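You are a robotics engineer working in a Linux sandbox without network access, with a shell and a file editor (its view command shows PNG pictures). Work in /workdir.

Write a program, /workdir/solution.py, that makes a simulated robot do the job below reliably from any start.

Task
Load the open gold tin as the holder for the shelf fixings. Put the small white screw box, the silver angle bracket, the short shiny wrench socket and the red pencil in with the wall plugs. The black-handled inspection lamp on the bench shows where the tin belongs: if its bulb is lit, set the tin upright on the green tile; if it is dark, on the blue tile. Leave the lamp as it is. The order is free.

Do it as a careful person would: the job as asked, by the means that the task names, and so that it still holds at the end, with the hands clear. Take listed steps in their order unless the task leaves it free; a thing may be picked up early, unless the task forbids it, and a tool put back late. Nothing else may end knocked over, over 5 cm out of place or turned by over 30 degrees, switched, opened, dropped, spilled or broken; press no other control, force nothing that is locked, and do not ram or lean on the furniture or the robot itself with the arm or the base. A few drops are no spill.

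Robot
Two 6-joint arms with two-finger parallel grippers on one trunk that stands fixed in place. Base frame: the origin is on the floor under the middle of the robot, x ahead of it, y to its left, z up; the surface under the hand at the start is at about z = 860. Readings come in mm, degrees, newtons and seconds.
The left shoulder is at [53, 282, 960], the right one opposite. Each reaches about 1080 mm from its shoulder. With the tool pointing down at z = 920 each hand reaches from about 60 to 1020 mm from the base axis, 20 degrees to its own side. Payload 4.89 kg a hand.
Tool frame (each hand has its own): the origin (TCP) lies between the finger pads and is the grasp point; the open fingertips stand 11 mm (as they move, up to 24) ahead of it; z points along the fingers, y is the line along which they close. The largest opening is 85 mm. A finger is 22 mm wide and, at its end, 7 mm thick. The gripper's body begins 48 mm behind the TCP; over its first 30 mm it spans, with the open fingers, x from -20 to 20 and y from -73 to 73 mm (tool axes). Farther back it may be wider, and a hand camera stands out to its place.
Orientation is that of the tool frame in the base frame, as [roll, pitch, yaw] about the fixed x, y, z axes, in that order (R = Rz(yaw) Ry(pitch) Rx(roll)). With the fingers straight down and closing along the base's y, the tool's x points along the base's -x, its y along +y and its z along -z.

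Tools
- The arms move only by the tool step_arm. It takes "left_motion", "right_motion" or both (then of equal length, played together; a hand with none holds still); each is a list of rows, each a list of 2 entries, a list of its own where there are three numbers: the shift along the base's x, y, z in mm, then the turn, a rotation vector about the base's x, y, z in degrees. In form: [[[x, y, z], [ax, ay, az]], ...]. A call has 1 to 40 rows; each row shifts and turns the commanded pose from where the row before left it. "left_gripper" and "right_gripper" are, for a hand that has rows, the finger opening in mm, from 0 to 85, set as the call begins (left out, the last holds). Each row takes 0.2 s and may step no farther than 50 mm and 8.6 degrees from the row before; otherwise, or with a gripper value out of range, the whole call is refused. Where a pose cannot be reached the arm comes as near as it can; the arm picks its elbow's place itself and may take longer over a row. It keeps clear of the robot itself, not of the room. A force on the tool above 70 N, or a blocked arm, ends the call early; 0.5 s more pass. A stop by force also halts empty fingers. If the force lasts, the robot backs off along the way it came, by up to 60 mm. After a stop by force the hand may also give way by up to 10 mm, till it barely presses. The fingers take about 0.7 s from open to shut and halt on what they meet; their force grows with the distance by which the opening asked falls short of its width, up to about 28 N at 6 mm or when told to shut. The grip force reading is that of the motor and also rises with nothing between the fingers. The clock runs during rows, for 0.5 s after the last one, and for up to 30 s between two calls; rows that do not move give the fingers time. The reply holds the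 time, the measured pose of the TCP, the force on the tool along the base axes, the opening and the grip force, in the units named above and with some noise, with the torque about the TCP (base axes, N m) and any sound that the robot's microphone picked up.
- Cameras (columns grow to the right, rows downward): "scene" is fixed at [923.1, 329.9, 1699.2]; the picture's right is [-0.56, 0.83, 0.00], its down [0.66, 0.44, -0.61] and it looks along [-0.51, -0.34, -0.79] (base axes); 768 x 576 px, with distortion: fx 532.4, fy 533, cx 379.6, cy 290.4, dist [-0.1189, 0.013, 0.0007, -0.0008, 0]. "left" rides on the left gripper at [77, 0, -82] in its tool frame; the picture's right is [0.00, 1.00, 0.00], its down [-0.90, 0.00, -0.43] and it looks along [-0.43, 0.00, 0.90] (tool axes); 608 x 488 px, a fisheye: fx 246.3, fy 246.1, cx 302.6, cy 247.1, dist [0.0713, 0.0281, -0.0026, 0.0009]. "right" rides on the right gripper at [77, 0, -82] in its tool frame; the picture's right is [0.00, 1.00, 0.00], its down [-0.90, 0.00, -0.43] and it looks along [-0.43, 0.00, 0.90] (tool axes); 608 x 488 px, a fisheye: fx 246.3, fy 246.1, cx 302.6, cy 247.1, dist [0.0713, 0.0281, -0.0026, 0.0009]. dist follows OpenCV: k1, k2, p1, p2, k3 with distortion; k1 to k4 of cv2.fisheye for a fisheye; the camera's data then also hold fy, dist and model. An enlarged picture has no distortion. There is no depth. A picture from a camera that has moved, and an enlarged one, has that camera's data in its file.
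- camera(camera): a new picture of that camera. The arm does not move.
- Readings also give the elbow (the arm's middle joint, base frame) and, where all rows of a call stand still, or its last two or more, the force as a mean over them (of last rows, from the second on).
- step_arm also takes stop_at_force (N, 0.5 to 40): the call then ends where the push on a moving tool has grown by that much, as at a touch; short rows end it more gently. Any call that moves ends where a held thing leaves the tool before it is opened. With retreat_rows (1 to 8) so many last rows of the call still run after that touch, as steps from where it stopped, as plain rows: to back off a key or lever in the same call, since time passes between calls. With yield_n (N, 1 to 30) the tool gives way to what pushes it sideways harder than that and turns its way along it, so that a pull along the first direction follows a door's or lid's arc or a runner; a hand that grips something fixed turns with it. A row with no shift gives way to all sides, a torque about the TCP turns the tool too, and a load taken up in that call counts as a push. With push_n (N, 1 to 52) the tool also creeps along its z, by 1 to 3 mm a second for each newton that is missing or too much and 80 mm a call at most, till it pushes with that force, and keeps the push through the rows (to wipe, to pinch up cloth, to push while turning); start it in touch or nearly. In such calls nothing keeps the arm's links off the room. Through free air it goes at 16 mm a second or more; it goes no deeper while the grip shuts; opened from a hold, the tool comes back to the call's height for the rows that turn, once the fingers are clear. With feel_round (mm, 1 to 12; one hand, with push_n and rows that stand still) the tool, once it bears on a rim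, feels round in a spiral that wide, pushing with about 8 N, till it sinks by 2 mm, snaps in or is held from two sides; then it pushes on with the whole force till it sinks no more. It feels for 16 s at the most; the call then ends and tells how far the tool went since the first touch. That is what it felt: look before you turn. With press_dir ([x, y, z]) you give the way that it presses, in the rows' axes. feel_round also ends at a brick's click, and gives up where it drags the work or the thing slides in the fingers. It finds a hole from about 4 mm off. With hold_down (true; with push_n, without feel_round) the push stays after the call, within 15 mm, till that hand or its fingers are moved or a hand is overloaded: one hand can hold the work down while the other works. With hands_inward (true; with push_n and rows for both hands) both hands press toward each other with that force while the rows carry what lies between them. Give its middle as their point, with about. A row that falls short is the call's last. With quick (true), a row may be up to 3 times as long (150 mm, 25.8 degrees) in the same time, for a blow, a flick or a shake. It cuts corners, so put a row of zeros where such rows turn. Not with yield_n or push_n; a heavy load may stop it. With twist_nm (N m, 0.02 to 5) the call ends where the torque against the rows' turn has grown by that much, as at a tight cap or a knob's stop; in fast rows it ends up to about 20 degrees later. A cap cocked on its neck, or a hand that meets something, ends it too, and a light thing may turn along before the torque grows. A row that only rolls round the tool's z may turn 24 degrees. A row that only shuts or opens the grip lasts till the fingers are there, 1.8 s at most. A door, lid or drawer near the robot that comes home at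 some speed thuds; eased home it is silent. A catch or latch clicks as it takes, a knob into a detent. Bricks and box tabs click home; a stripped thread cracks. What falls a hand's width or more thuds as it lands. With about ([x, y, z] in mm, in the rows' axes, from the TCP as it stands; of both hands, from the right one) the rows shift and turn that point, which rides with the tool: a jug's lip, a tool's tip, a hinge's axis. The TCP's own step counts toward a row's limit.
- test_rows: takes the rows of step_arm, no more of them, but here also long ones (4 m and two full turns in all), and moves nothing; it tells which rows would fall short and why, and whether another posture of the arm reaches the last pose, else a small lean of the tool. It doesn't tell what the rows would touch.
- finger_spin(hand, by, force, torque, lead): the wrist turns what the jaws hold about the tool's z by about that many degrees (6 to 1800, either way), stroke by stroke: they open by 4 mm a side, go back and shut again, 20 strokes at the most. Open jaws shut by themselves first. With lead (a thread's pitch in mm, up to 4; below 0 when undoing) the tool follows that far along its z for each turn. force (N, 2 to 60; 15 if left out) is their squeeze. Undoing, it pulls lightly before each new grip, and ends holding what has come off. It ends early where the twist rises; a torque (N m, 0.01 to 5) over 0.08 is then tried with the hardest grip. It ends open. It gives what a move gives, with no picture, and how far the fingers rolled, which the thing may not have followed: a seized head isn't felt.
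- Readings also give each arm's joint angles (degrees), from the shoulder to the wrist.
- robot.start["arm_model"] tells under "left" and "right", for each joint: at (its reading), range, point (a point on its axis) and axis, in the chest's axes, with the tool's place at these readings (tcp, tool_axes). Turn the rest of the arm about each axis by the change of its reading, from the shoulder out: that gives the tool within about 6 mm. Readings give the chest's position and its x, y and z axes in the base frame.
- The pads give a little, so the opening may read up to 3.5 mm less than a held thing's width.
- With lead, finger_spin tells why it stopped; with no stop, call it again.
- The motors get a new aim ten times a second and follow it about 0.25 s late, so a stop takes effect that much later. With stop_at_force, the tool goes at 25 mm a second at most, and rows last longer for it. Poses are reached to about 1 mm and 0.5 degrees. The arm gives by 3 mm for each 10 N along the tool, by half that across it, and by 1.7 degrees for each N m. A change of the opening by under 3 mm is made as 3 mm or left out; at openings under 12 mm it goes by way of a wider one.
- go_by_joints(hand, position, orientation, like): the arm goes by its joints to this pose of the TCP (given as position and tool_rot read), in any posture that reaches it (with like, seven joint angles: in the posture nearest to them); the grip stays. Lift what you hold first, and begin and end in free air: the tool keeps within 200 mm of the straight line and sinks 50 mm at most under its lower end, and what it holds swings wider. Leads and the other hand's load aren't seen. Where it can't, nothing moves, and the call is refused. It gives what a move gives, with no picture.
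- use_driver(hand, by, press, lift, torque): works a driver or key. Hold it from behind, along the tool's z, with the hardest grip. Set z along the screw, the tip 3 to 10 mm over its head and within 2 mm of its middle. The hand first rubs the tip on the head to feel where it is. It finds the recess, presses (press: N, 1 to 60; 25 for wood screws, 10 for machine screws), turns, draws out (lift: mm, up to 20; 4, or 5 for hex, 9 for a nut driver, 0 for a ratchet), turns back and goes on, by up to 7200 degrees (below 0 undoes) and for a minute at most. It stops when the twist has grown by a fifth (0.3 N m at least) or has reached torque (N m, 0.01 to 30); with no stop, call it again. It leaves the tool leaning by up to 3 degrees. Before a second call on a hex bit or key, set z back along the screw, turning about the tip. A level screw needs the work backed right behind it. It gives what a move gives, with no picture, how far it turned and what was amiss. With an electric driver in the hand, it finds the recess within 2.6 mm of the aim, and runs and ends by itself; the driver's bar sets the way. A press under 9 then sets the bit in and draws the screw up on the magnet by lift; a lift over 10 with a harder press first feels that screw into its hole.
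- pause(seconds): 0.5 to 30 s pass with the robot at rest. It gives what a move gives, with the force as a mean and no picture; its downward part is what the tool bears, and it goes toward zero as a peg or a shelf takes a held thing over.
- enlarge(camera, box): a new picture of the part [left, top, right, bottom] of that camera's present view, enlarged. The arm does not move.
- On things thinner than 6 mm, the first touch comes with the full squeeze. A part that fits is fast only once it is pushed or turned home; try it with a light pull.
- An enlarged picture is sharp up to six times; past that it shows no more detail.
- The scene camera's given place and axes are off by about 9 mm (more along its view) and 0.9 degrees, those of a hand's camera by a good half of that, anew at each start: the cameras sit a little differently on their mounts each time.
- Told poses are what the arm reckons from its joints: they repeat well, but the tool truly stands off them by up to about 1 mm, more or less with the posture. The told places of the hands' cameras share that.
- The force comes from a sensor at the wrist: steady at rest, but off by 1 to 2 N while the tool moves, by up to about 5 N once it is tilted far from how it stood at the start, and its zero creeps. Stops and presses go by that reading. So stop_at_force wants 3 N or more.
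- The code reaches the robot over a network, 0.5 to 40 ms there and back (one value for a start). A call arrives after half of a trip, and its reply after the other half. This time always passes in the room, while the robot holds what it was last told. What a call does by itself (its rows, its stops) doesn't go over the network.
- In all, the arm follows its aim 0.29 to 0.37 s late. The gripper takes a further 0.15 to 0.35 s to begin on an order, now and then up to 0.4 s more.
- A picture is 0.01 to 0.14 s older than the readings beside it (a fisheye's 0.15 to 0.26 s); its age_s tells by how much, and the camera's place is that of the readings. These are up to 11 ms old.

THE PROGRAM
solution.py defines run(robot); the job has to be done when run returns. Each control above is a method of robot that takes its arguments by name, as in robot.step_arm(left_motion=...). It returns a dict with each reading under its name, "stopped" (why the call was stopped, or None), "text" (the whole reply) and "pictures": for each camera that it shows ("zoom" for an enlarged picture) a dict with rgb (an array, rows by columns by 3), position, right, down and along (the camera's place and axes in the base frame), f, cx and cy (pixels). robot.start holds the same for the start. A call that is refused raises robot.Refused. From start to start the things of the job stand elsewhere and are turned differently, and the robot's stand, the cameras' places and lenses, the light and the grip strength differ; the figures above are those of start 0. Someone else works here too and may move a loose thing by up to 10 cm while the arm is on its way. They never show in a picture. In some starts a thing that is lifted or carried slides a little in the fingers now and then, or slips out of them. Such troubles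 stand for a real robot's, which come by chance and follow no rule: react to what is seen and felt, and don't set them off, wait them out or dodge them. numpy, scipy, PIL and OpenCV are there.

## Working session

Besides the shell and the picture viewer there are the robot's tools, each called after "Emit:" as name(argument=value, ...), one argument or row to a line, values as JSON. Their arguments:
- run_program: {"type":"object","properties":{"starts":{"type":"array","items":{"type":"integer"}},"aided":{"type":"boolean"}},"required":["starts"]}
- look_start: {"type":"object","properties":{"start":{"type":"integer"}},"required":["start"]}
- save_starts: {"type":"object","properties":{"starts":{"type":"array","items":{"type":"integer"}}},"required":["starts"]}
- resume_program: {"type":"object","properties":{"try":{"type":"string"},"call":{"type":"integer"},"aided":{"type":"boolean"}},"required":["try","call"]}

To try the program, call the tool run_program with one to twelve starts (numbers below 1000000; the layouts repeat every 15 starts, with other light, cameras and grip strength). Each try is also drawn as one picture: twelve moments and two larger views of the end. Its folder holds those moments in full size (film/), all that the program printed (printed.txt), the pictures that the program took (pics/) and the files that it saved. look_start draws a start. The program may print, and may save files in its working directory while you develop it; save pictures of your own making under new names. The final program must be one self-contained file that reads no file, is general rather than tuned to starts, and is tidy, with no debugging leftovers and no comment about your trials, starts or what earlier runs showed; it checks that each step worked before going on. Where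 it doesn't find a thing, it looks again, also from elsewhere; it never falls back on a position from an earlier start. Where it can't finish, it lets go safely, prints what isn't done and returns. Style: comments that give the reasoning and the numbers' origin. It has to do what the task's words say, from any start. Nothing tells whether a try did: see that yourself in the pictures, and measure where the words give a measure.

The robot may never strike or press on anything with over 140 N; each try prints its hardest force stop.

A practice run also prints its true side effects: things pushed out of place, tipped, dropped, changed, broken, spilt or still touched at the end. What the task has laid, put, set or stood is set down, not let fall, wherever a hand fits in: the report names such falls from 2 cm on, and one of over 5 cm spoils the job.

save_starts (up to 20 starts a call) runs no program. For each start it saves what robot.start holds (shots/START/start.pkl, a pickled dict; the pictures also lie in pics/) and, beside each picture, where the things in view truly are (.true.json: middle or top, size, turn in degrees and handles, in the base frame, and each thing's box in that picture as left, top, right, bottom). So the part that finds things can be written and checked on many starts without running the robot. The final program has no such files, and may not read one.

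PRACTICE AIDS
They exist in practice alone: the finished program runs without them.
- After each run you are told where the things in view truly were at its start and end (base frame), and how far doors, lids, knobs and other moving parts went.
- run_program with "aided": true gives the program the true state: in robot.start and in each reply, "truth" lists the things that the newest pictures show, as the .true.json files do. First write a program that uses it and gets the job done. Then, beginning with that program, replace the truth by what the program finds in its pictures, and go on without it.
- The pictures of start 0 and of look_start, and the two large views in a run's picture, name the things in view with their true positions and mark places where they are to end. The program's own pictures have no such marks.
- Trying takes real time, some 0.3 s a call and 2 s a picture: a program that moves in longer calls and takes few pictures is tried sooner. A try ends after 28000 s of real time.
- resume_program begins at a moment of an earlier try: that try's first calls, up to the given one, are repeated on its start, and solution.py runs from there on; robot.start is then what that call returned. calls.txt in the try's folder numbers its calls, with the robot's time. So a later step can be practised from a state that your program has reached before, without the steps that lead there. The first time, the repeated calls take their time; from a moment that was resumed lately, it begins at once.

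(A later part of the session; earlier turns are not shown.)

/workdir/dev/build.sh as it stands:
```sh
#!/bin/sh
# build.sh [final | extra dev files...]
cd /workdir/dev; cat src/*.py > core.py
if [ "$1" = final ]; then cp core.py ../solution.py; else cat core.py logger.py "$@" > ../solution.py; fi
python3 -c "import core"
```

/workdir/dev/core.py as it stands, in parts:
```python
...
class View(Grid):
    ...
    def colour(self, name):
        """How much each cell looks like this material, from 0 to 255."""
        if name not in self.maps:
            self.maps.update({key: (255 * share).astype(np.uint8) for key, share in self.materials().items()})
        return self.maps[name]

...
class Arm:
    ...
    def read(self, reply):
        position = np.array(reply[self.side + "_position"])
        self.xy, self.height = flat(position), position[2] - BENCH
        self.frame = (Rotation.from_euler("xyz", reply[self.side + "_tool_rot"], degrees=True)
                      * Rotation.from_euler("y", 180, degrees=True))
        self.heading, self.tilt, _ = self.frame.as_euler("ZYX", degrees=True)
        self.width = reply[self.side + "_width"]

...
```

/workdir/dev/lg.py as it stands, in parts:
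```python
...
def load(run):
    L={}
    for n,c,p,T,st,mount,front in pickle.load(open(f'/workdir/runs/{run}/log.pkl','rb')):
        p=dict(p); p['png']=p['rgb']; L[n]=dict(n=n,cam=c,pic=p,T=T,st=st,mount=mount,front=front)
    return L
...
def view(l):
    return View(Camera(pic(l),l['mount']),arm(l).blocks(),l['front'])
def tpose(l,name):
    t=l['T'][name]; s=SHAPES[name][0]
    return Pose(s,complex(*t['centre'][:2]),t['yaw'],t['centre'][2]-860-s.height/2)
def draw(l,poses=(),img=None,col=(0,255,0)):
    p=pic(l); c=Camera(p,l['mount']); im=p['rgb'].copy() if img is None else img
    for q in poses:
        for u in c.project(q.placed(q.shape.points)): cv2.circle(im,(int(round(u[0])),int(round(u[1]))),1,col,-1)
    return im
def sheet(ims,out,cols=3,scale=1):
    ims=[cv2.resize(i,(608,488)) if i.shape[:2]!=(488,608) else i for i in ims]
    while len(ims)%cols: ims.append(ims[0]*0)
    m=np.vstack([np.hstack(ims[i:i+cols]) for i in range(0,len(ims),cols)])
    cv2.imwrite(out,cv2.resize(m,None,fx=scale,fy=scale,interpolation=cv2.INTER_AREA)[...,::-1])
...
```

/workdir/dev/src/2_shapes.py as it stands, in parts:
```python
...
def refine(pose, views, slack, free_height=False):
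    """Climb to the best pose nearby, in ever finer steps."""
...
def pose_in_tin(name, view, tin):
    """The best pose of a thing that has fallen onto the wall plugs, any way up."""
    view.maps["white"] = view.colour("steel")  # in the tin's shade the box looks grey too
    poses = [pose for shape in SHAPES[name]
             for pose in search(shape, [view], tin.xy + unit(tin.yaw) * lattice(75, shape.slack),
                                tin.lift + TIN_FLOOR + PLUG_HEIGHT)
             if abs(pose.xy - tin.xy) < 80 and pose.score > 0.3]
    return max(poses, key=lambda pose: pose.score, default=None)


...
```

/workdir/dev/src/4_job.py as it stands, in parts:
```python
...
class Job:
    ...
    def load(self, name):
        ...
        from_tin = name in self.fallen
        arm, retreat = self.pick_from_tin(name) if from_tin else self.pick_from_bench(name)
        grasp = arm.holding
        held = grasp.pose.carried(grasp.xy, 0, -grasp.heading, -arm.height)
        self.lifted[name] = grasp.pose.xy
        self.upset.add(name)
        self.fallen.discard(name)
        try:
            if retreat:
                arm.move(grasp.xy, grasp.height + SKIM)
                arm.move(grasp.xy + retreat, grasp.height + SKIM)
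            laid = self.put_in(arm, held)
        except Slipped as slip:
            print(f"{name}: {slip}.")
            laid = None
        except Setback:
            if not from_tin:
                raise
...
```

```bash
cd /workdir/dev; sed -n 292,306p src/4_job.py; echo ------; cat t24.py; echo ------; cat t25.py; echo -----; cat lg.py; echo -----; cat logger.py; echo ----; cat drop_in.py; echo ----; cat drop.py; ls ../runs | tail -30
```

```text
        last = self.known[name].xy if name in self.known else self.lifted.get(name)
        if last is not None:
            yield last
        self.upset.add(name)
        area = () if last is None else (last, 350)  # it may have rolled, and been moved as well
        for offset in (30 - 40j, -50 + 60j):
            self.survey_again(offset)
            for pose in self.sightings("tin", self.overview, least=SURE)[:1]:
                self.remember("tin", pose)
            for pose in self.sightings(name, self.overview, *area, least=0.3)[:3]:
                yield pose.xy

    def find(self, name, goal=None):
        for xy in self.places_to_seek(name):
            found = self.look_closely(name, xy, goal)
------
from lg import *
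import re
ims=[]
for r in sys.argv[1:]:
    r=r.split('/')[-1]; t=open(f'/workdir/runs/{r}/out.txt').read(); L=load(r); done=set()
    for m in re.finditer(r'#(\d+) pic zoom\n  pose_in_tin\(([a-z ]+)\)',t):
        if m[2] in done or m[2]=='screw box': continue
        done.add(m[2]); im=cv2.resize(pic(L[int(m[1])])['rgb'],(330,330),interpolation=cv2.INTER_AREA); cv2.putText(im,r[9:]+m[2],(3,14),0,0.5,(255,255,255),1); ims.append(im)
while len(ims)%3: ims.append(ims[0]*0)
cv2.imwrite('m0.png',np.vstack([np.hstack(ims[i:i+3]) for i in range(0,len(ims),3)])[...,::-1])
------
from lg import *
import re,time
ims=[]
for r in sys.argv[1:]:
    r=r.split('/')[-1]; t=open(f'/workdir/runs/{r}/out.txt').read(); L=load(r); done=set()
    for m in re.finditer(r'#(\d+) pic zoom\n  pose_in_tin\(([a-z ]+)\)',t):
        if m[2] in done: continue
        done.add(m[2]); l=L[int(m[1])]; v=view(l); tin=tpose(l,'tin'); t0=time.time(); p=pose_in_tin(m[2],v,tin); T=l['T'][m[2]]
        o='%s %s e%.1f s%.2f z%d'%(r[9:],m[2],abs(p.xy-complex(*T['centre'][:2])),p.score,T['centre'][2]-860)
        for low in (0,8):
            p.lift-=low; S=[Obstacle.wall(tin),plugs(v,tin,p)]; g=plan_grasp(p,l['cam'],S,[],[],(0,-25,25))
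            o+=' | off %.0f w%d o%d t%d wall %.0f plugs %.0f'%(abs(g.xy-p.xy),g.width,g.opening,g.tilt,g.room(S[:1]),g.room(S[1:]))
        print(o,'area',(S[1].distance<0).sum(),'%.1fs'%(time.time()-t0))
-----
import pickle, cv2, numpy as np, sys, glob
from core import *
def load(run):
    L={}
    for n,c,p,T,st,mount,front in pickle.load(open(f'/workdir/runs/{run}/log.pkl','rb')):
        p=dict(p); p['png']=p['rgb']; L[n]=dict(n=n,cam=c,pic=p,T=T,st=st,mount=mount,front=front)
    return L
def pic(l):
    p=dict(l['pic']); p['rgb']=cv2.imdecode(p['png'],1); return p
class _R: pass
def arm(l):
    r=_R(); r.start=l['st']; a=Arm(r,l['cam']); a.mount=l['mount']; return a
def view(l):
    return View(Camera(pic(l),l['mount']),arm(l).blocks(),l['front'])
def tpose(l,name):
    t=l['T'][name]; s=SHAPES[name][0]
    return Pose(s,complex(*t['centre'][:2]),t['yaw'],t['centre'][2]-860-s.height/2)
def draw(l,poses=(),img=None,col=(0,255,0)):
    p=pic(l); c=Camera(p,l['mount']); im=p['rgb'].copy() if img is None else img
    for q in poses:
        for u in c.project(q.placed(q.shape.points)): cv2.circle(im,(int(round(u[0])),int(round(u[1]))),1,col,-1)
    return im
def sheet(ims,out,cols=3,scale=1):
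    ims=[cv2.resize(i,(608,488)) if i.shape[:2]!=(488,608) else i for i in ims]
    while len(ims)%cols: ims.append(ims[0]*0)
    m=np.vstack([np.hstack(ims[i:i+cols]) for i in range(0,len(ims),cols)])
    cv2.imwrite(out,cv2.resize(m,None,fx=scale,fy=scale,interpolation=cv2.INTER_AREA)[...,::-1])
if __name__=='__main__':
    L=load(sys.argv[1]); ims=[]
    for n in sys.argv[4:]:
        im=pic(L[int(n)])['rgb'].copy(); cv2.putText(im,n,(5,25),0,0.8,(0,255,255),2); ims.append(im)
    sheet(ims,'m0.png',int(sys.argv[2]),float(sys.argv[3]))
-----


# ======== development logging (not part of the final program)
import os as _os, pickle as _pk, sys as _sys, time as _time, traceback as _tb
_T = {}
_LOG = []
_NAMES = {"box": "screw box"}
def _fmt(v):
    if isinstance(v, Pose):
        n = [k for k in SHAPES if v.shape in SHAPES[k]]; n = n[0] if n else "pencil"; t = _T.get(n)
        e = "" if not t else " E%.1f/%.0f/t%d" % (abs(v.xy - complex(*t["centre"][:2])), wrap(v.yaw - t["yaw"], v.shape.period), t["tilt"])
        return "<%s%s %.0f,%.0f y%.0f l%.0f s%.2f%s>" % (n, v.shape.tipped if any(v.shape.tipped) else "", v.xy.real, v.xy.imag, v.yaw, v.lift, v.score, e)
    if isinstance(v, Grasp): return "G(%.0f,%.0f h%.0f z%.0f o%.0f t%d)" % (v.xy.real, v.xy.imag, wrap(v.heading), v.height, v.opening, v.tilt)
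    if isinstance(v, list) and v and isinstance(v[0], Pose): v = [p for i, p in enumerate(v) if all(p.shift_from(q) > 6 for q in v[:i])]
    if isinstance(v, (list, tuple)): return "[" + " ".join(_fmt(x) for x in v[:3]) + "]"
    if isinstance(v, complex) or getattr(v, "dtype", None) == complex and v.ndim == 0: return "%.0f,%.0f" % (v.real, v.imag)
    if isinstance(v, float): return "%.1f" % v
    if isinstance(v, np.ndarray): return str(v.round(2)) if v.size < 8 else "arr"
    if isinstance(v, Arm): return v.side
    if isinstance(v, (str, int, bool, type(None), np.bool_)): return str(v)
    return "."
class _Proxy:
    def __init__(s, r):
        s.r = r; s.start = r.start; s.Refused = r.Refused; s.last = r.start; s.n = 0; s.truth(r.start); s.job = None; s.hook = None
    def truth(s, r):
        for t in r.get("truth", []):
            n = t["name"].split()[-1]; n = _NAMES.get(n, n)
            if t["name"] == "wall tile": n = "green tile" if t["centre"][1] < 150 else "blue tile"
            if n in SHAPES: _T[n] = t
    def step_arm(s, **k):
        if s.hook: k = s.hook(s, k) or k
        old = dict(_T); r = s.last = s.r.step_arm(**k); s.n += 1; s.truth(r)
        h = "left" if "left_motion" in k else "right"; p = np.array(r[h + "_position"])
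        mv = ["%s%s y%.0f t%d" % (n[:6], (np.array(t["centre"]) - (p if r[h + "_grasp_force"] > 5 else 0)).round().astype(int).tolist(), t["yaw"], t["tilt"]) for n, t in _T.items() if n in old and np.abs(np.subtract(old[n]["centre"], t["centre"])).max() > 2]
        if any(m.startswith("tin") for m in mv): mv = [m for m in mv if m.startswith(("tin", "green", "blue"))]
        st = r["stopped"] or ""; st = "TOUCH" if "as was asked" in st else "LEFT" if "left the tool" in st else st
        print("    #%d %.0fs %s %.1f,%.1f z%.1f h%.0f F%s w%.1f g%.0f %s %s %s" % (s.n, r["t"], h[0], p[0], p[1], p[2] - 860, wrap(r[h + "_tool_rot"][2] - 180), r[h + "_ft_force"], r[h + "_width"], r[h + "_grasp_force"], st, r.get("heard", ""), " ".join(mv)))
        return r
    def pic(s, r, c):
        s.n += 1; s.truth(r); p = dict(list(r["pictures"].values())[0]); p["rgb"] = cv2.imencode(".png", p["rgb"])[1]
        _LOG.append((s.n, c, p, dict(_T), {k: v for k, v in s.last.items() if k not in ("pictures", "truth", "text")}, s.job.arms[c].mount if s.job and c != "scene" else None, s.job.front if s.job else 0))
        print("    #%d pic %s" % (s.n, list(r["pictures"])[0])); return r
    def camera(s, **k): return s.pic(s.r.camera(**k), k["camera"])
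    def enlarge(s, **k): return s.pic(s.r.enlarge(**k), k["camera"])
    def __getattr__(s, n):
        def call(**k):
            s.n += 1; return getattr(s.r, n)(**k)
        return call
def _trace(f, skip=0):
    def g(*a, **k):
        t = _time.process_time(); r = f(*a, **k)
        print("  %s(%s) -> %s %.0fs" % (f.__name__, _fmt(a[skip]) if len(a) > skip else "", _fmt(r), _time.process_time() - t)); return r
    return g
for _n in ("calibrate", "bench_front", "bulb_is_lit", "plan_grasp", "plan_place", "plan_tin_grasp", "newcomer", "plan_draw", "covered_tile", "slide_in_hand", "pose_in_tin", "plan_retreat"):
    if _n in globals(): globals()[_n] = _trace(globals()[_n])
for _n in ("sightings", "still_there", "tile_now"):
    if hasattr(Job, _n): setattr(Job, _n, _trace(getattr(Job, _n), 1))
_refine = refine
def refine(*a, **k):
    r = _refine(*a, **k)
    if _sys._getframe(1).f_code.co_name not in ("search", "sightings", "<listcomp>", "<genexpr>", "pose_in_hand", "tile_now", "settled"): print("  refine in", _sys._getframe(1).f_code.co_name, _fmt(r), "shift %.1f" % r.shift_from(a[0]))
    return r
_run, _init = run, Job.__init__
def _init2(self, robot):
    _init(self, robot); robot.job = self
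Job.__init__ = _init2
def _before(proxy): pass
def run(robot):
    out = _sys.stdout; _sys.stdout = open("out.txt", "w", buffering=1)
    try:
        p = _Proxy(robot); _before(p); _run(p)
    except Exception: print(_tb.format_exc())
    finally:
        _pk.dump(_LOG, open("log.pkl", "wb")); _sys.stdout = out
        print("".join(l for l in open("out.txt") if not l.startswith("  "))[-700:])
----

# induce one drop of some fixings over the tin
import random as _rnd
_move = Arm.move; _dropped = {}
def _move2(self, xy, height, heading=None, tilt=0, opening=None, touch=None):
    f = _sys._getframe(1)
    if self.holding and f.f_code.co_name == "put_in" and not touch and abs(xy - self.xy) > 60:
        name = f.f_back.f_locals["name"]
        if name not in _dropped:
            _dropped[name] = 1
            k = 1 - _rnd.uniform(0, 35) / abs(xy - self.xy)
            c = f.f_locals["tin"].xy; xy = c + (xy - c) * _rnd.uniform(0.2, 0.8)
            _move(self, self.xy + (xy - self.xy) * k, height, heading - wrap(heading - self.heading) * 0.1, tilt=-_rnd.uniform(0, 20) if name != "pencil" else 0)
            h, self.holding = self.holding, None
            self.step([STILL], opening=85); self.holding = h; self.step([STILL], opening=0)
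    return _move(self, xy, height, heading, tilt, opening, touch)
Arm.move = _move2
----

# induce one drop of each fixing on its way to the tin, with a tilted hand
import random as _rnd
_move = Arm.move; _dropped = {}
_FRACTION = (0.0, 0.45); _TIMES = 1
def _move2(self, xy, height, heading=None, tilt=0, opening=None, touch=None):
    f = _sys._getframe(1)
    if self.holding and f.f_code.co_name == "put_in" and not touch and abs(xy - self.xy) > 60:
        name = f.f_back.f_locals["name"]
        if _dropped.get(name, 0) < _TIMES:
            _dropped[name] = _dropped.get(name, 0) + 1
            _move(self, self.xy + (xy - self.xy) * _rnd.uniform(*_FRACTION), height, None, tilt=-_rnd.uniform(5, 35) if name != "pencil" else 0)
            h, self.holding = self.holding, None
            self.step([STILL], opening=85); self.holding = h; self.step([STILL], opening=0)
    return _move(self, xy, height, heading, tilt, opening, touch)
Arm.move = _move2
005_start7
005_start8
005_start9
006_start0
007_start3
007_start4
007_start7
007_start9
008_start7
009_start1
009_start13
009_start6
010_start10
010_start11
010_start12
010_start14
010_start2
010_start5
010_start8
011_start302
011_start304
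011_start305
011_start307
011_start308
011_start310
011_start311
011_start312
012_start302
012_start310
012_start311
```

```bash
cd /workdir/dev; cat > t26.py <<'E'
from lg import *
import re,time
r='012_start311'
t=open(f'/workdir/runs/{r}/out.txt').read(); L=load(r); ims=[]
for m in re.finditer(r'#(\d+) pic zoom\n  pose_in_tin\((screw box)\)',t):
    l=L[int(m[1])]; v=view(l); tin=tpose(l,'tin'); T=tpose(l,'screw box'); p=pose_in_tin('screw box',v,tin)
    print(m[1],l['T']['screw box'],p and (abs(p.xy-T.xy),p.score), refine(replace(T,lift=12),[v],4).score, refine(T,[v],4).score)
    ims+= [draw(l,[T]+([p] if p else [])), np.dstack([v.colour('steel')]*3)]
sheet(ims,'m0.png',2,0.7)
E
python3 t26.py
```

```text
265 {'name': 'screw box', 'centre': [441.0, 105.0, 898.0], 'size': [55.0, 60.0, 52.0], 'yaw': -50.0, 'tilt': 14, 'foot_top_z': [864.0, 933.0]} (np.float64(66.77721510005054), np.float64(0.34855490351765095)) 0.5795768515463128 0.5795768515463128
```

View /workdir/dev/m0.png

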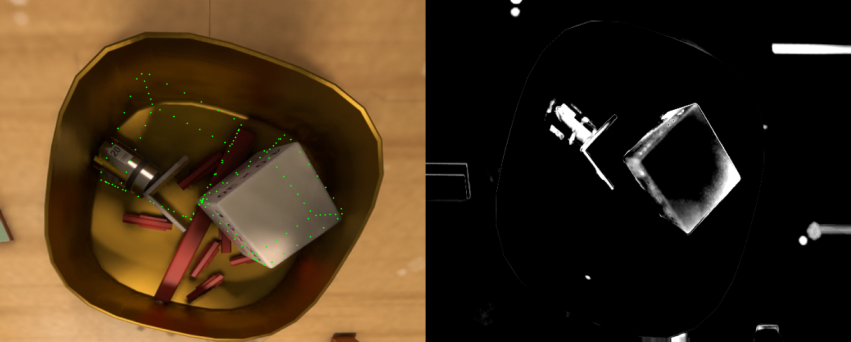

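```bash
cd /workdir/dev; python3 - <<'E'
import re
p='src/2_shapes.py'; s=open(p).read()
s=s.replace('''    view.maps["white"] = view.colour("steel")  # in the tin's shade the box looks grey too
''','''    # In the tin's own light the box looks like wood, of which there is none in here.
    view.maps["white"] = 255 - np.maximum(view.colour("gold"), view.colour("red"))
''')
open(p,'w').write(s)
p='src/4_job.py'; s=open(p).read()
s=s.replace("            if retreat:\n","            if abs(retreat) > 15:\n")
open(p,'w').write(s)
E
./build.sh drop_in.py; python3 t26.py; python3 t25.py ../runs/012*
```

```text
265 {'name': 'screw box', 'centre': [441.0, 105.0, 898.0], 'size': [55.0, 60.0, 52.0], 'yaw': -50.0, 'tilt': 14, 'foot_top_z': [864.0, 933.0]} (np.float64(3.823541138782144), np.float64(0.618563493423946)) 0.6104540032394677 0.6104540032394677
302 pencil e5.1 s0.83 z7 | off 0 w14 o38 t0 wall 21 plugs 40 | off 32 w14 o20 t0 wall 8 plugs 1 area 2297 0.6s
302 bracket e1.0 s0.92 z13 | off 19 w2 o26 t25 wall 6 plugs 40 | off 19 w2 o26 t25 wall -1 plugs -2 area 4380 0.2s
302 socket e0.5 s0.43 z16 | off 8 w36 o42 t25 wall -14 plugs 40 | off 8 w36 o42 t25 wall -14 plugs 1 area 4478 0.2s
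302 screw box e1.3 s0.89 z37 | off 0 w60 o84 t0 wall 13 plugs 40 | off 0 w60 o84 t0 wall 13 plugs 40 area 2471 0.3s
310 pencil e0.1 s0.84 z15 | off 0 w14 o38 t0 wall 18 plugs 40 | off 48 w14 o24 t25 wall 6 plugs 4 area 2208 0.6s
310 bracket e0.3 s0.93 z17 | off 19 w2 o26 t0 wall 16 plugs 40 | off 27 w2 o26 t0 wall 6 plugs 1 area 4172 0.2s
310 socket e3.0 s0.68 z16 | off 8 w36 o42 t25 wall -20 plugs 40 | off 8 w36 o42 t25 wall -20 plugs 6 area 4386 0.2s
310 screw box e3.7 s0.86 z37 | off 10 w60 o76 t0 wall 11 plugs 40 | off 10 w60 o76 t0 wall 11 plugs 40 area 3711 0.3s
311 pencil e1.8 s0.72 z15 | off 0 w14 o38 t0 wall 16 plugs 40 | off 0 w14 o38 t0 wall 15 plugs -2 area 1652 0.4s
311 bracket e1.4 s0.84 z13 | off 19 w2 o26 t0 wall 15 plugs 40 | off 19 w2 o13 t0 wall 13 plugs -6 area 4036 0.2s
311 socket e0.9 s0.60 z16 | off 16 w26 o36 t0 wall 9 plugs 40 | off 0 w26 o50 t25 wall 6 plugs 1 area 3181 0.2s
311 screw box e3.8 s0.62 z38 | off 10 w60 o66 t0 wall 4 plugs 40 | off 10 w60 o66 t0 wall 4 plugs 40 area 2920 0.3s
```

Emit:
run_program(
  starts=[302,311,303],
  aided=true,
)

```text
start 302: the program ran to its end; ended at 363 s after 214 calls; force stops 0; side effects: screw carton was dropped, not set down; bracket was dropped, not set down; hex socket was dropped, not set down; screw box was let fall 8 cm into its place; angle bracket was let fall 8 cm into its place; 20 mm wrench socket was let fall 9 cm into its place; picture: runs/013_start302/film.png
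truly, at the start (base frame, mm): screw box middle [265.0, 62.0, 886.0], turned -88.0 degrees; toffee tin middle [420.0, 10.0, 899.0], turned 180.0 degrees; angle bracket middle [495.0, -117.0, 880.0], turned 26.0 degrees; 20 mm wrench socket middle [285.0, 155.0, 878.0], turned 39.0 degrees; carpenter's pencil middle [436.0, 244.0, 863.0], turned 90.0 degrees; wall tile middle [310.0, -297.0, 863.0], turned -77.0 degrees; stud finder button middle [542.0, 290.0, 891.0], slid to -0.0 (shut 0.0, open 3.0); stud finder middle [550.0, 290.0, 874.0], turned -90.0 degrees; levelling wedge middle [560.0, 145.0, 868.0], turned -180.0 degrees; damp meter button middle [542.0, 390.0, 891.0], slid to -0.0 (shut 0.0, open 3.0); damp meter middle [546.0, 390.0, 874.0], turned -90.0 degrees; board screw 2 middle [770.0, 240.0, 932.0], slid to 0.0 (shut 0.0, open 20.0); board screw 3 middle [770.0, 180.0, 932.0], slid to 0.0 (shut 0.0, open 20.0); wall plug middle [439.0, 48.0, 868.0], turned 118.0 degrees; board screw 4 middle [770.0, 120.0, 932.0], slid to 0.0 (shut 0.0, open 20.0); wall plug middle [419.0, 38.0, 868.0], turned 118.0 degrees
truly, at the end (base frame, mm): screw box middle [276.0, -289.0, 904.0], turned -105.0 degrees; toffee tin middle [309.0, -297.0, 906.0], turned 179.0 degrees; angle bracket middle [344.0, -352.0, 891.0], turned 2.0 degrees; 20 mm wrench socket middle [296.0, -246.0, 892.0], turned 53.0 degrees; carpenter's pencil middle [315.0, -309.0, 874.0], turned 47.0 degrees; wall tile middle [310.0, -297.0, 863.0], turned -77.0 degrees; laser measure button middle [542.0, 490.0, 891.0], slid to -0.0 (shut 0.0, open 3.0); battery pack middle [570.0, 670.0, 994.0], turned -90.0 degrees; wall tile middle [340.0, 380.0, 863.0], turned -180.0 degrees;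 damp meter button middle [542.0, 390.0, 891.0], slid to -0.0 (shut 0.0, open 3.0); wall plug middle [365.0, -338.0, 875.0], turned 131.0 degrees; wall plug middle [325.0, -328.0, 889.0], turned 108.0 degrees; wall plug middle [309.0, -358.0, 875.0], turned 96.0 degrees; laser measure middle [550.0, 490.0, 874.0], turned -90.0 degrees; sander switch middle [526.0, 670.0, 920.0], turned to -0.0 degrees (shut 0.0, open 50.0); damp meter middle [546.0, 390.0, 874.0], turned -90.0 degrees
truly, parts that move: stud finder button slides from 0 (shut) to 3 (open) mm: -0 at the start, -0 to -0 on the way, -0 at the end; damp meter button slides from 0 (shut) to 3 (open) mm: -0 at the start, -0 to -0 on the way, -0 at the end; board screw 2 slides from 0 (shut) to 20 (open) mm: 0 at the start, 0 to 0 on the way, 0 at the end; board screw 3 slides from 0 (shut) to 20 (open) mm: 0 at the start, 0 to 0 on the way, 0 at the end; board screw 4 slides from 0 (shut) to 20 (open) mm: 0 at the start, 0 to 0 on the way, 0 at the end; roller wheel turns from 0 (shut) to 360 (open) degrees: 0 at the start, 0 to 0 on the way, 0 at the end; battery release catch turns from 0 (shut) to 12 (open) degrees: -0 at the start, -0 to -0 on the way, -0 at the end; board screw 1 slides from 0 (shut) to 20 (open) mm: 0 at the start, 0 to 0 on the way, 0 at the end
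The lamp is lit: the tin belongs on the green tile.
pencil: the fingers did not close on it.
pencil: it slipped out of the fingers.
pencil: it fell into the tin.
bracket: it slipped out of the fingers.
bracket: it fell into the tin.
socket: it slipped out of the fingers.
socket: it fell into the tin.
socket: the fingers did not close on it.
socket: the hand does not fit between it and the wall.
screw box: it slipped out of the fingers.
screw box: it fell into the tin.
Not done: the socket lies in the tin as it fell.

start 311: the program ran to its end; ended at 397 s after 232 calls; force stops 0; side effects: hex socket was dropped, not set down; pencil was dropped, not set down; 20 mm wrench socket was let fall 9 cm into its place; carpenter's pencil was let fall 6 cm into its place; picture: runs/013_start311/film.png
truly, at the start (base frame, mm): screw box middle [328.0, 225.0, 886.0], turned -54.0 degrees; toffee tin middle [450.0, 65.0, 899.0], turned -18.0 degrees; angle bracket middle [260.0, -186.0, 880.0], turned 105.0 degrees; 20 mm wrench socket middle [275.0, 335.0, 878.0], turned 134.0 degrees; carpenter's pencil middle [704.0, 247.0, 863.0], turned 17.0 degrees; wall tile middle [400.0, -165.0, 863.0], turned -173.0 degrees; wall plug middle [464.0, 42.0, 868.0], turned -80.0 degrees; wall plug middle [442.0, 38.0, 868.0], turned -80.0 degrees; wall plug middle [485.0, 46.0, 868.0], turned -80.0 degrees; wall plug middle [420.0, 34.0, 868.0], turned -80.0 degrees; stud finder button middle [592.0, 340.0, 891.0], slid to -0.0 (shut 0.0, open 3.0); wall plug middle [455.0, 91.0, 868.0], turned -80.0 degrees; wall plug middle [433.0, 87.0, 868.0], turned -80.0 degrees; wall plug middle [477.0, 95.0, 868.0], turned -80.0 degrees; wall plug middle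 [412.0, 84.0, 868.0], turned -80.0 degrees; damp meter button middle [592.0, 440.0, 891.0], slid to -0.0 (shut 0.0, open 3.0)
truly, at the end (base frame, mm): screw box middle [434.0, -149.0, 904.0], turned 27.0 degrees; toffee tin middle [403.0, -166.0, 906.0], turned -19.0 degrees; angle bracket middle [398.0, -217.0, 880.0], turned -142.0 degrees; 20 mm wrench socket middle [351.0, -147.0, 883.0], turned 177.0 degrees; carpenter's pencil middle [405.0, -168.0, 874.0], turned 21.0 degrees; wall tile middle [400.0, -165.0, 863.0], turned -173.0 degrees; wall tile middle [390.0, 430.0, 863.0], turned 180.0 degrees; damp meter button middle [592.0, 440.0, 891.0], slid to -0.0 (shut 0.0, open 3.0); laser measure button middle [592.0, 540.0, 891.0], slid to -0.0 (shut 0.0, open 3.0); roller wheel middle [535.0, -630.0, 881.0], turned to 0.0 degrees (shut 0.0, open 360.0); damp meter middle [596.0, 440.0, 874.0], turned -90.0 degrees; laser measure middle [600.0, 540.0, 874.0], turned -90.0 degrees; stud finder button middle [592.0, 340.0, 891.0], slid to -0.0 (shut 0.0, open 3.0); small vinyl tile middle [616.0, -370.0, 867.0], turned -176.0 degrees; stud finder middle [600.0, 340.0, 874.0], turned -90.0 degrees; small vinyl tile middle [618.0, -370.0, 864.0], turned -178.0 degrees
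truly, parts that move: stud finder button slides from 0 (shut) to 3 (open) mm: -0 at the start, -0 to -0 on the way, -0 at the end; damp meter button slides from 0 (shut) to 3 (open) mm: -0 at the start, -0 to -0 on the way, -0 at the end; roller wheel turns from 0 (shut) to 360 (open) degrees: 0 at the start, 0 to 0 on the way, 0 at the end; laser measure button slides from 0 (shut) to 3 (open) mm: -0 at the start, -0 to -0 on the way, -0 at the end; board screw 4 slides from 0 (shut) to 20 (open) mm: 0 at the start, 0 to 0 on the way, 0 at the end; board screw 3 slides from 0 (shut) to 20 (open) mm: 0 at the start, 0 to 0 on the way, 0 at the end; board screw 2 slides from 0 (shut) to 20 (open) mm: 0 at the start, 0 to 0 on the way, 0 at the end; board screw 1 slides from 0 (shut) to 20 (open) mm: 0 at the start, 0 to 0 on the way, 0 at the end
The lamp is lit: the tin belongs on the green tile.
pencil: the fingers did not close on it.
pencil: it slipped out of the fingers.
pencil: it fell into the tin.
bracket: it slipped out of the fingers.
bracket: it fell into the tin.
socket: it slipped out of the fingers.
socket: it fell into the tin.
socket: the fingers did not close on it.
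screw box: it slipped out of the fingers.
screw box: it fell into the tin.
Done: the loaded tin stands on the green tile.

start 303: the program ran to its end; ended at 442 s after 248 calls; force stops 0; side effects: screw carton was dropped, not set down; pencil was dropped, not set down; screw box was let fall 7 cm into its place; carpenter's pencil was let fall 7 cm into its place; picture: runs/013_start303/film.png
truly, at the start (base frame, mm): screw box middle [636.0, 55.0, 886.0], turned -4.0 degrees; toffee tin middle [394.0, 31.0, 899.0], turned -166.0 degrees; angle bracket middle [321.0, -360.0, 880.0], turned 161.0 degrees; 20 mm wrench socket middle [386.0, 247.0, 878.0], turned -28.0 degrees; carpenter's pencil middle [787.0, 115.0, 863.0], turned -58.0 degrees; wall tile middle [461.0, -320.0, 863.0], turned 8.0 degrees; wall plug middle [403.0, 73.0, 868.0], turned 132.0 degrees; wall plug middle [386.0, 58.0, 868.0], turned 132.0 degrees; wall plug middle [436.0, 36.0, 868.0], turned 132.0 degrees; wall plug middle [370.0, 43.0, 868.0], turned 132.0 degrees; wall plug middle [420.0, 21.0, 868.0], turned 132.0 degrees; wall plug middle [354.0, 28.0, 868.0], turned 132.0 degrees; wall plug middle [404.0, 6.0, 868.0], turned 132.0 degrees; stud finder button middle [642.0, 290.0, 891.0], slid to -0.0 (shut 0.0, open 3.0); wall tile middle [440.0, 380.0, 863.0], turned 180.0 degrees; wall plug middle [388.0, -9.0, 868.0], turned 132.0 degrees
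truly, at the end (base frame, mm): screw box middle [460.0, -317.0, 903.0], turned -52.0 degrees; toffee tin middle [463.0, -319.0, 906.0], turned -166.0 degrees; angle bracket middle [506.0, -300.0, 880.0], turned 165.0 degrees; 20 mm wrench socket middle [416.0, -367.0, 883.0], turned 114.0 degrees; carpenter's pencil middle [473.0, -305.0, 874.0], turned -30.0 degrees; wall tile middle [461.0, -320.0, 863.0], turned 8.0 degrees; wall plug middle [473.0, -382.0, 875.0], turned 138.0 degrees; wall plug middle [450.0, -367.0, 875.0], turned 97.0 degrees; wall tile middle [440.0, 380.0, 863.0], turned 180.0 degrees; wall plug middle [402.0, -343.0, 875.0], turned 150.0 degrees; wall plug middle [425.0, -339.0, 875.0], turned 170.0 degrees; wall plug middle [490.0, -336.0, 875.0], turned 125.0 degrees; battery release catch middle [670.0, 630.0, 996.0], turned to -0.0 degrees (shut 0.0, open 12.0); wall plug middle [453.0, -271.0, 875.0], turned 160.0 degrees; wall plug middle [474.0, -268.0, 875.0], turned 143.0 degrees; laser measure button middle [642.0, 490.0, 891.0], slid to -0.0 (shut 0.0, open 3.0)
truly, parts that move: stud finder button slides from 0 (shut) to 3 (open) mm: -0 at the start, -0 to -0 on the way, -0 at the end; roller wheel turns from 0 (shut) to 360 (open) degrees: 0 at the start, 0 to 0 on the way, 0 at the end; board screw 3 slides from 0 (shut) to 20 (open) mm: 0 at the start, 0 to 0 on the way, 0 at the end; board screw 2 slides from 0 (shut) to 20 (open) mm: 0 at the start, 0 to 0 on the way, 0 at the end; board screw 4 slides from 0 (shut) to 20 (open) mm: 0 at the start, 0 to 0 on the way, 0 at the end; board screw 1 slides from 0 (shut) to 20 (open) mm: 0 at the start, 0 to 0 on the way, 0 at the end; damp meter button slides from 0 (shut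) to 3 (open) mm: -0 at the start, -0 to -0 on the way, -0 at the end; battery release catch turns from 0 (shut) to 12 (open) degrees: -0 at the start, -0 to -0 on the way, -0 at the end
The lamp is lit: the tin belongs on the green tile.
pencil: it slipped out of the fingers.
pencil: it fell into the tin.
pencil: the fingers did not close on it.
pencil: it slipped out of the fingers.
pencil: it fell into the tin.
bracket: it slipped out of the fingers.
bracket: it fell into the tin.
socket: it slipped out of the fingers.
socket: it fell into the tin.
socket: it slipped out of the fingers.
socket: it fell into the tin.
screw box: it slipped out of the fingers.
screw box: it fell into the tin.
Done: the loaded tin stands on the green tile.
```

```bash
cd /workdir/runs; awk '/screw box: it fell/,/plan_tin_grasp/' 013_start302/out.txt | cut -c1-190 | head -40; echo ....; awk '/socket: it fell/,/screw box: it slipped/' 013_start311/out.txt | cut -c1-190 | grep -v "pic \|sightings" | head -40
```

```text
screw box: it fell into the tin.
    #169 297s l 496.1,10.5 z185.0 h-0 F[-0.8, 0.3, 0.0] w84.7 g0   
    #170 pic left
  sightings(tin) -> [<tin 419,10 y1 l0 s0.74 E1.3/1/t0>] 0s
    #171 pic zoom
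  pose_in_tin(screw box) -> <screw box 380,10 y71 l12 s0.79 E0.7/0/t6> 0s
  plan_grasp(<screw box 380,10 y71 l12 s0.79 E0.7/0/t6>) -> G(389,7 h-19 z55 o76 t0) 0s
    #172 299s l 388.6,7.4 z150.2 h-18 F[-0.2, 0.5, 0.1] w75.9 g0   
    #173 301s l 388.7,7.2 z114.6 h-18 F[-0.7, -0.2, 0.4] w75.9 g0   
    #174 pic left
  refine in reach_down <tin 419,11 y1 l0 s0.73 E0.8/1/t0> shift 0.9
    #175 302s l 388.7,7.2 z114.7 h-18 F[-0.5, -0.1, 0.5] w75.9 g0   
    #176 306s l 389.6,6.5 z55.7 h-19 F[-0.2, 0.5, 0.4] w75.9 g0   
    #177 308s l 389.8,6.7 z55.7 h-19 F[-0.6, 0.3, 3.0] w55.3 g29   
    #178 310s l 389.9,6.6 z158.1 h-19 F[0.1, 0.0, -3.0] w55.3 g28   screw [-11, 3, -18] y-109 t5 pencil[34, -8, -151] y48 t180
  plan_place(<screw box -10,-0 y-270 l-44 s0.79 E389.1/19/t5>) -> [395,16 345.9] 1s
    #179 311s l 394.7,16.2 z158.5 h-14 F[-0.9, 0.1, -2.5] w55.3 g29   screw [-11, 3, -18] y-104 t5
    #180 pic left
  sightings(tin) -> [<tin 419,10 y90 l0 s0.75 E1.2/0/t0>] 0s
  slide_in_hand(<screw box 385,19 y-284 l115 s0.79 E1.1/0/t5>) -> 1.0 0s
    #181 316s l 395.5,16.4 z60.0 h-14 F[0.0, -0.1, -2.3] w55.3 g28 TOUCH  screw [-12, 3, -18] y-104 t3
    #182 318s l 395.3,16.4 z60.3 h-14 F[-0.1, 0.4, 0.0] w63.7 g0   screw [385, 19, 897] y-104 t0
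    #183 319s l 394.9,16.8 z184.7 h-14 F[-0.7, 0.1, -0.7] w63.7 g0   
    #184 321s l 496.4,10.2 z185.0 h-0 F[-0.8, 0.4, 0.0] w85.0 g0   
    #185 pic left
  sightings(tin) -> [<tin 418,11 y-1 l0 s0.73 E0.5/-1/t0>] 0s
  newcomer(.) -> 376,19 0s
    #186 324s l 399.0,479.4 z289.7 h-0 F[0.1, 0.1, 0.0] w85.0 g0   
    #187 326s r 387.3,-297.7 z185.8 h-0 F[0.3, -0.1, -0.5] w85.0 g0   
    #188 pic right
  sightings(green tile) -> [<green tile 311,-297 y13 l0 s0.97 E1.1/0/t0>] 0s
    #189 329s r 495.5,10.6 z184.4 h0 F[0.4, -0.3, 0.0] w85.0 g0   
    #190 pic right
  sightings(tin) -> [<tin 419,11 y-1 l0 s0.75 E1.3/-1/t0>] 0s
  plan_tin_grasp(<tin 419,11 y-1 l0 s0.75 E1.3/-1/t0>) -> G(421,93 h-1 z72 o23 t0) 0s
....
socket: it fell into the tin.
    #138 249s l 528.0,64.5 z185.0 h0 F[-0.6, 0.0, -0.6] w84.9 g0   
  pose_in_tin(socket) -> <socket(0, 90) 457,27 y131 l12 s0.56 E77.6/-85/t90> 0s
  plan_grasp(<socket(0, 90) 457,27 y131 l12 s0.56 E77.6/-85/t90>) -> G(447,39 h-49 z39 o36 t0) 0s
    #141 252s l 446.9,39.7 z149.6 h-49 F[-0.3, -0.2, -0.5] w50.1 g0   
    #142 255s l 446.6,39.0 z114.9 h-49 F[-0.4, 0.5, 0.0] w50.1 g0   
  refine in reach_down <tin 451,64 y71 l0 s0.70 E1.5/-1/t0> shift 1.2
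    #144 256s l 446.7,39.0 z114.9 h-49 F[-0.2, 0.2, -0.1] w36.0 g0   
    #145 260s l 446.9,38.9 z44.8 h-49 F[-0.6, 0.2, 1.4] w36.0 g0 TOUCH  
    #146 261s l 446.8,38.8 z44.9 h-49 F[-0.7, -0.1, 0.3] w36.0 g0   
    #147 263s l 447.1,38.9 z46.1 h-49 F[0.0, 0.3, 1.9] w0.0 g32   bracke[2, -22, -33] y-141 t90
    #148 264s l 447.0,38.9 z45.1 h-49 F[-0.8, 0.4, -0.1] w36.0 g0   bracke[446, 14, 873] y-141 t90
socket: the fingers did not close on it.
    #149 266s l 446.6,39.0 z185.2 h-49 F[-0.6, 0.1, -0.8] w36.0 g0   
    #150 268s l 527.8,65.0 z185.4 h-0 F[-0.6, -0.2, -0.6] w85.2 g0   
  pose_in_tin(socket) -> <socket(0, 90) 411,86 y127 l12 s0.55 E3.2/-89/t90> 0s
  plan_grasp(<socket(0, 90) 411,86 y127 l12 s0.55 E3.2/-89/t90>) -> G(411,86 h-53 z39 o32 t25) 0s
    #153 272s l 411.1,86.2 z149.7 h-53 F[0.1, 0.0, -0.3] w50.1 g0   
    #154 274s l 415.3,81.6 z115.3 h-54 F[0.7, -0.4, 0.0] w50.1 g0   
  refine in reach_down <tin 451,64 y74 l0 s0.65 E1.4/2/t0> shift 1.9
    #156 276s l 415.3,81.6 z115.3 h-54 F[0.7, -0.4, 0.0] w32.1 g0   
    #157 280s l 415.0,80.6 z39.5 h-53 F[0.8, -0.2, 0.0] w32.1 g0   
    #158 281s l 415.1,80.6 z39.6 h-53 F[1.2, -0.2, 0.1] w24.0 g42   
    #159 283s l 414.8,80.8 z130.8 h-53 F[-0.3, 0.2, -1.7] w24.0 g41   socket[1, -1, -25] y-10 t115
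  plan_place(<socket(0, 90) 0,0 y-180 l-28 s0.55 E423.6/10/t115>) -> [415,89 326.6] 2s
    #160 286s l 415.4,88.7 z130.4 h-34 F[-0.4, -0.1, -1.0] w24.0 g42   socket[1, -1, -25] y10 t115
    #162 291s l 414.9,89.1 z47.1 h-34 F[-0.3, 0.5, -1.1] w24.0 g42 TOUCH  socket[1, 0, -25] y18 t109
    #163 292s l 415.0,89.2 z47.5 h-34 F[-0.4, 0.4, -0.4] w32.1 g0   socket[417, 88, 876] y56 t90
    #164 294s l 414.4,89.1 z185.3 h-34 F[-0.6, 0.1, -1.1] w32.1 g0   
    #165 296s l 529.7,63.7 z184.3 h0 F[-0.8, 0.3, -0.6] w84.9 g0   
  newcomer(.) -> 415,88 0s
    #167 298s l 405.6,224.1 z184.6 h0 F[-0.1, 0.1, -0.8] w84.9 g0   
  plan_grasp(<screw box 329,225 y126 l0 s0.99 E1.2/-0/t0>) -> G(329,225 h-54 z43 o84 t0) 0s
    #170 302s l 329.7,225.0 z150.3 h-54 F[-0.1, 0.1, -0.4] w84.9 g0   
    #171 304s l 329.3,224.8 z115.6 h-54 F[-0.2, 0.4, 0.1] w84.9 g0   
  refine in reach_down <screw box 330,224 y126 l0 s0.95 E2.0/0/t0> shift 1.4
    #173 305s l 329.3,224.8 z115.7 h-54 F[-0.2, 0.4, 0.2] w84.9 g0   
    #174 309s l 329.2,224.6 z42.8 h-54 F[-0.2, 0.5, 0.2] w84.9 g0   
    #175 312s l 329.2,224.5 z42.9 h-54 F[-0.3, 0.4, 0.0] w60.0 g41   
  plan_retreat(G(329,225 h-54 z43 o84 t0)) -> 49,-9 0s
```

```bash
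cd /workdir/runs; awk '/pencil: it fell/,/bracket: it slipped/' 013_start303/out.txt | cut -c1-190 | grep -v "pic \|sightings" | head -60
```

```text
pencil: it fell into the tin.
    #47 96s l 470.2,31.6 z184.8 h0 F[0.2, 0.4, 0.3] w85.3 g0   
  pose_in_tin(pencil) -> <pencil 386,43 y169 l12 s0.80 E0.9/1/t19> 0s
  plan_grasp(<pencil 386,43 y169 l12 s0.80 E0.9/1/t19>) -> G(394,42 h-11 z38 o38 t0) 0s
    #50 98s l 394.3,42.0 z150.7 h-11 F[0.2, 0.3, 0.4] w50.4 g0   
    #51 101s l 394.4,41.8 z114.6 h-11 F[0.0, 0.4, 0.5] w50.4 g0   
  refine in reach_down <tin 394,32 y13 l0 s0.85 E0.5/-1/t0> shift 1.5
    #53 102s l 394.4,41.8 z114.6 h-12 F[0.0, 0.2, 0.2] w38.5 g0   
    #54 107s l 394.6,41.7 z38.1 h-11 F[0.0, 0.4, 0.7] w38.5 g0   
    #55 108s l 394.7,41.6 z39.3 h-11 F[-0.3, 0.2, 3.9] w0.0 g20   pencil[-6, 6, -28] y-7 t4
    #56 110s l 394.3,41.6 z38.5 h-11 F[0.4, -1.2, 2.9] w38.0 g0   pencil[391, 61, 871] y-1 t3
pencil: the fingers did not close on it.
    #57 112s l 393.7,41.7 z184.6 h-11 F[0.0, 0.0, -0.2] w38.0 g0   
    #58 113s l 471.0,31.9 z184.7 h-0 F[-0.4, 0.3, 0.0] w85.3 g0   
  pose_in_tin(pencil) -> <pencil 390,62 y-1 l12 s0.88 E1.1/-0/t3> 0s
  plan_grasp(<pencil 390,62 y-1 l12 s0.88 E1.1/-0/t3>) -> G(406,61 h-1 z38 o20 t0) 0s
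    #61 115s l 405.8,61.3 z150.0 h-1 F[0.3, -0.1, 0.3] w49.9 g0   
    #62 118s l 406.1,61.2 z114.7 h-1 F[-0.1, 0.1, 0.8] w49.9 g0   
  refine in reach_down <tin 394,32 y14 l0 s0.85 E1.4/0/t0> shift 0.6
    #64 120s l 406.1,61.2 z114.8 h-1 F[0.1, 0.2, 0.8] w20.0 g0   
    #65 124s l 406.7,60.9 z37.9 h-1 F[0.2, -1.1, 2.5] w20.0 g0   
    #66 125s l 406.3,60.9 z37.0 h-1 F[0.0, 0.4, 1.1] w14.0 g27   
    #67 127s l 406.3,60.8 z129.7 h-1 F[-0.3, 0.3, -0.4] w14.0 g28   pencil[-15, 0, -25] y-1 t3
  plan_place(<pencil -16,0 y0 l-25 s0.88 E411.5/1/t3>) -> [407,24 329.9] 0s
    #68 129s l 407.7,24.5 z130.2 h-30 F[0.0, 0.4, 0.2] w14.0 g28   pencil[-14, 8, -25] y-30 t3
  slide_in_hand(<pencil 394,33 y-30 l105 s0.88 E0.6/-0/t3>) -> 0.0 0s
    #70 133s l 407.8,24.4 z59.3 h-30 F[-0.1, 0.2, 0.7] w0.0 g22 LEFT  pencil[-8, 23, -48] y-21 t90
pencil: it slipped out of the fingers.
    #71 135s l 407.4,24.3 z184.6 h-30 F[-0.1, 0.0, -0.2] w0.0 g22   
    #72 137s l 471.9,31.9 z185.2 h-0 F[-0.5, 0.1, 0.3] w85.3 g0   
  newcomer(.) -> 355,64 0s
    #74 138s l 484.5,24.7 z184.6 h0 F[-0.3, 0.1, 0.3] w85.3 g0   
pencil: it fell into the tin.
    #76 140s l 471.2,32.9 z185.5 h-0 F[-0.2, -0.6, 0.2] w85.3 g0   
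  pose_in_tin(pencil) -> <pencil(90, 0) 398,48 y159 l12 s0.93 E2.4/0/t90> 0s
  plan_grasp(<pencil(90, 0) 398,48 y159 l12 s0.93 E2.4/0/t90>) -> G(398,48 h-21 z38 o31 t0) 0s
    #79 142s l 397.8,48.1 z150.2 h-21 F[0.2, 0.0, 0.5] w50.4 g0   
    #80 145s l 398.0,48.0 z114.8 h-21 F[-0.2, 0.4, 0.7] w50.4 g0   
  refine in reach_down <tin 394,33 y14 l0 s0.79 E1.1/-0/t0> shift 0.9
    #82 146s l 398.0,48.0 z114.9 h-21 F[-0.1, 0.4, 0.5] w31.2 g0   
    #83 151s l 397.9,48.5 z37.1 h-21 F[-0.5, 0.0, 1.0] w31.2 g0   
    #84 152s l 398.0,48.5 z37.3 h-21 F[-0.5, 0.1, 1.7] w7.3 g27   
    #85 154s l 397.8,48.5 z130.3 h-21 F[0.2, 0.3, -0.3] w7.3 g28   pencil[2, 0, -26] y-21 t88
  plan_place(<pencil(90, 0) 0,0 y-180 l-25 s0.93 E402.9/21/t88>) -> [394,33 329.4] 0s
    #86 156s l 393.9,32.7 z130.1 h-30 F[0.2, 0.7, 0.2] w7.3 g28   pencil[3, -2, -26] y-30 t88
  slide_in_hand(<pencil(90, 0) 394,33 y-210 l105 s0.93 E3.5/-0/t88>) -> 0.0 0s
    #88 161s l 394.0,32.6 z43.7 h-30 F[0.3, -0.1, 1.2] w7.3 g28 TOUCH  pencil[3, -2, -26] y-30 t88
    #89 162s l 394.0,32.6 z43.7 h-31 F[0.2, 0.4, 0.5] w15.1 g0   
    #90 164s l 393.8,33.0 z185.6 h-31 F[-0.1, 0.4, -0.1] w15.1 g0   
    #91 166s l 471.8,32.2 z184.4 h0 F[-0.1, 0.3, 0.4] w84.8 g0   
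  newcomer(.) -> 442,69 0s
    #93 170s l 399.8,479.9 z290.5 h0 F[0.0, -0.2, 0.2] w84.8 g0   
    #94 172s r 351.9,-359.2 z184.7 h0 F[0.4, -0.1, 1.0] w85.3 g0   
  plan_grasp(<bracket 321,-359 y161 l0 s0.93 E0.8/-0/t0>) -> G(335,-364 h-19 z38 o42 t0) 0s
    #97 174s r 336.0,-363.6 z150.1 h-20 F[0.0, -0.3, 1.0] w49.9 g0   
    #98 176s r 335.5,-364.4 z115.0 h-19 F[0.0, 0.4, 0.8] w49.9 g0   
  refine in reach_down <bracket 322,-360 y161 l0 s0.88 E0.6/-0/t0> shift 0.8
    #100 178s r 335.6,-364.4 z115.0 h-19 F[0.0, 0.6, 1.2] w42.1 g0   
    #101 182s r 335.1,-363.6 z38.5 h-19 F[-0.5, -0.2, 0.9] w42.1 g0   
    #102 184s r 335.1,-363.7 z38.6 h-19 F[-0.7, -0.6, 0.5] w17.9 g28   
```

```bash
cd /workdir/dev; ./build.sh; tail -3 ../solution.py
```

```text
    finally:
        _pk.dump(_LOG, open("log.pkl", "wb")); _sys.stdout = out
        print("".join(l for l in open("out.txt") if not l.startswith("  "))[-700:])
```

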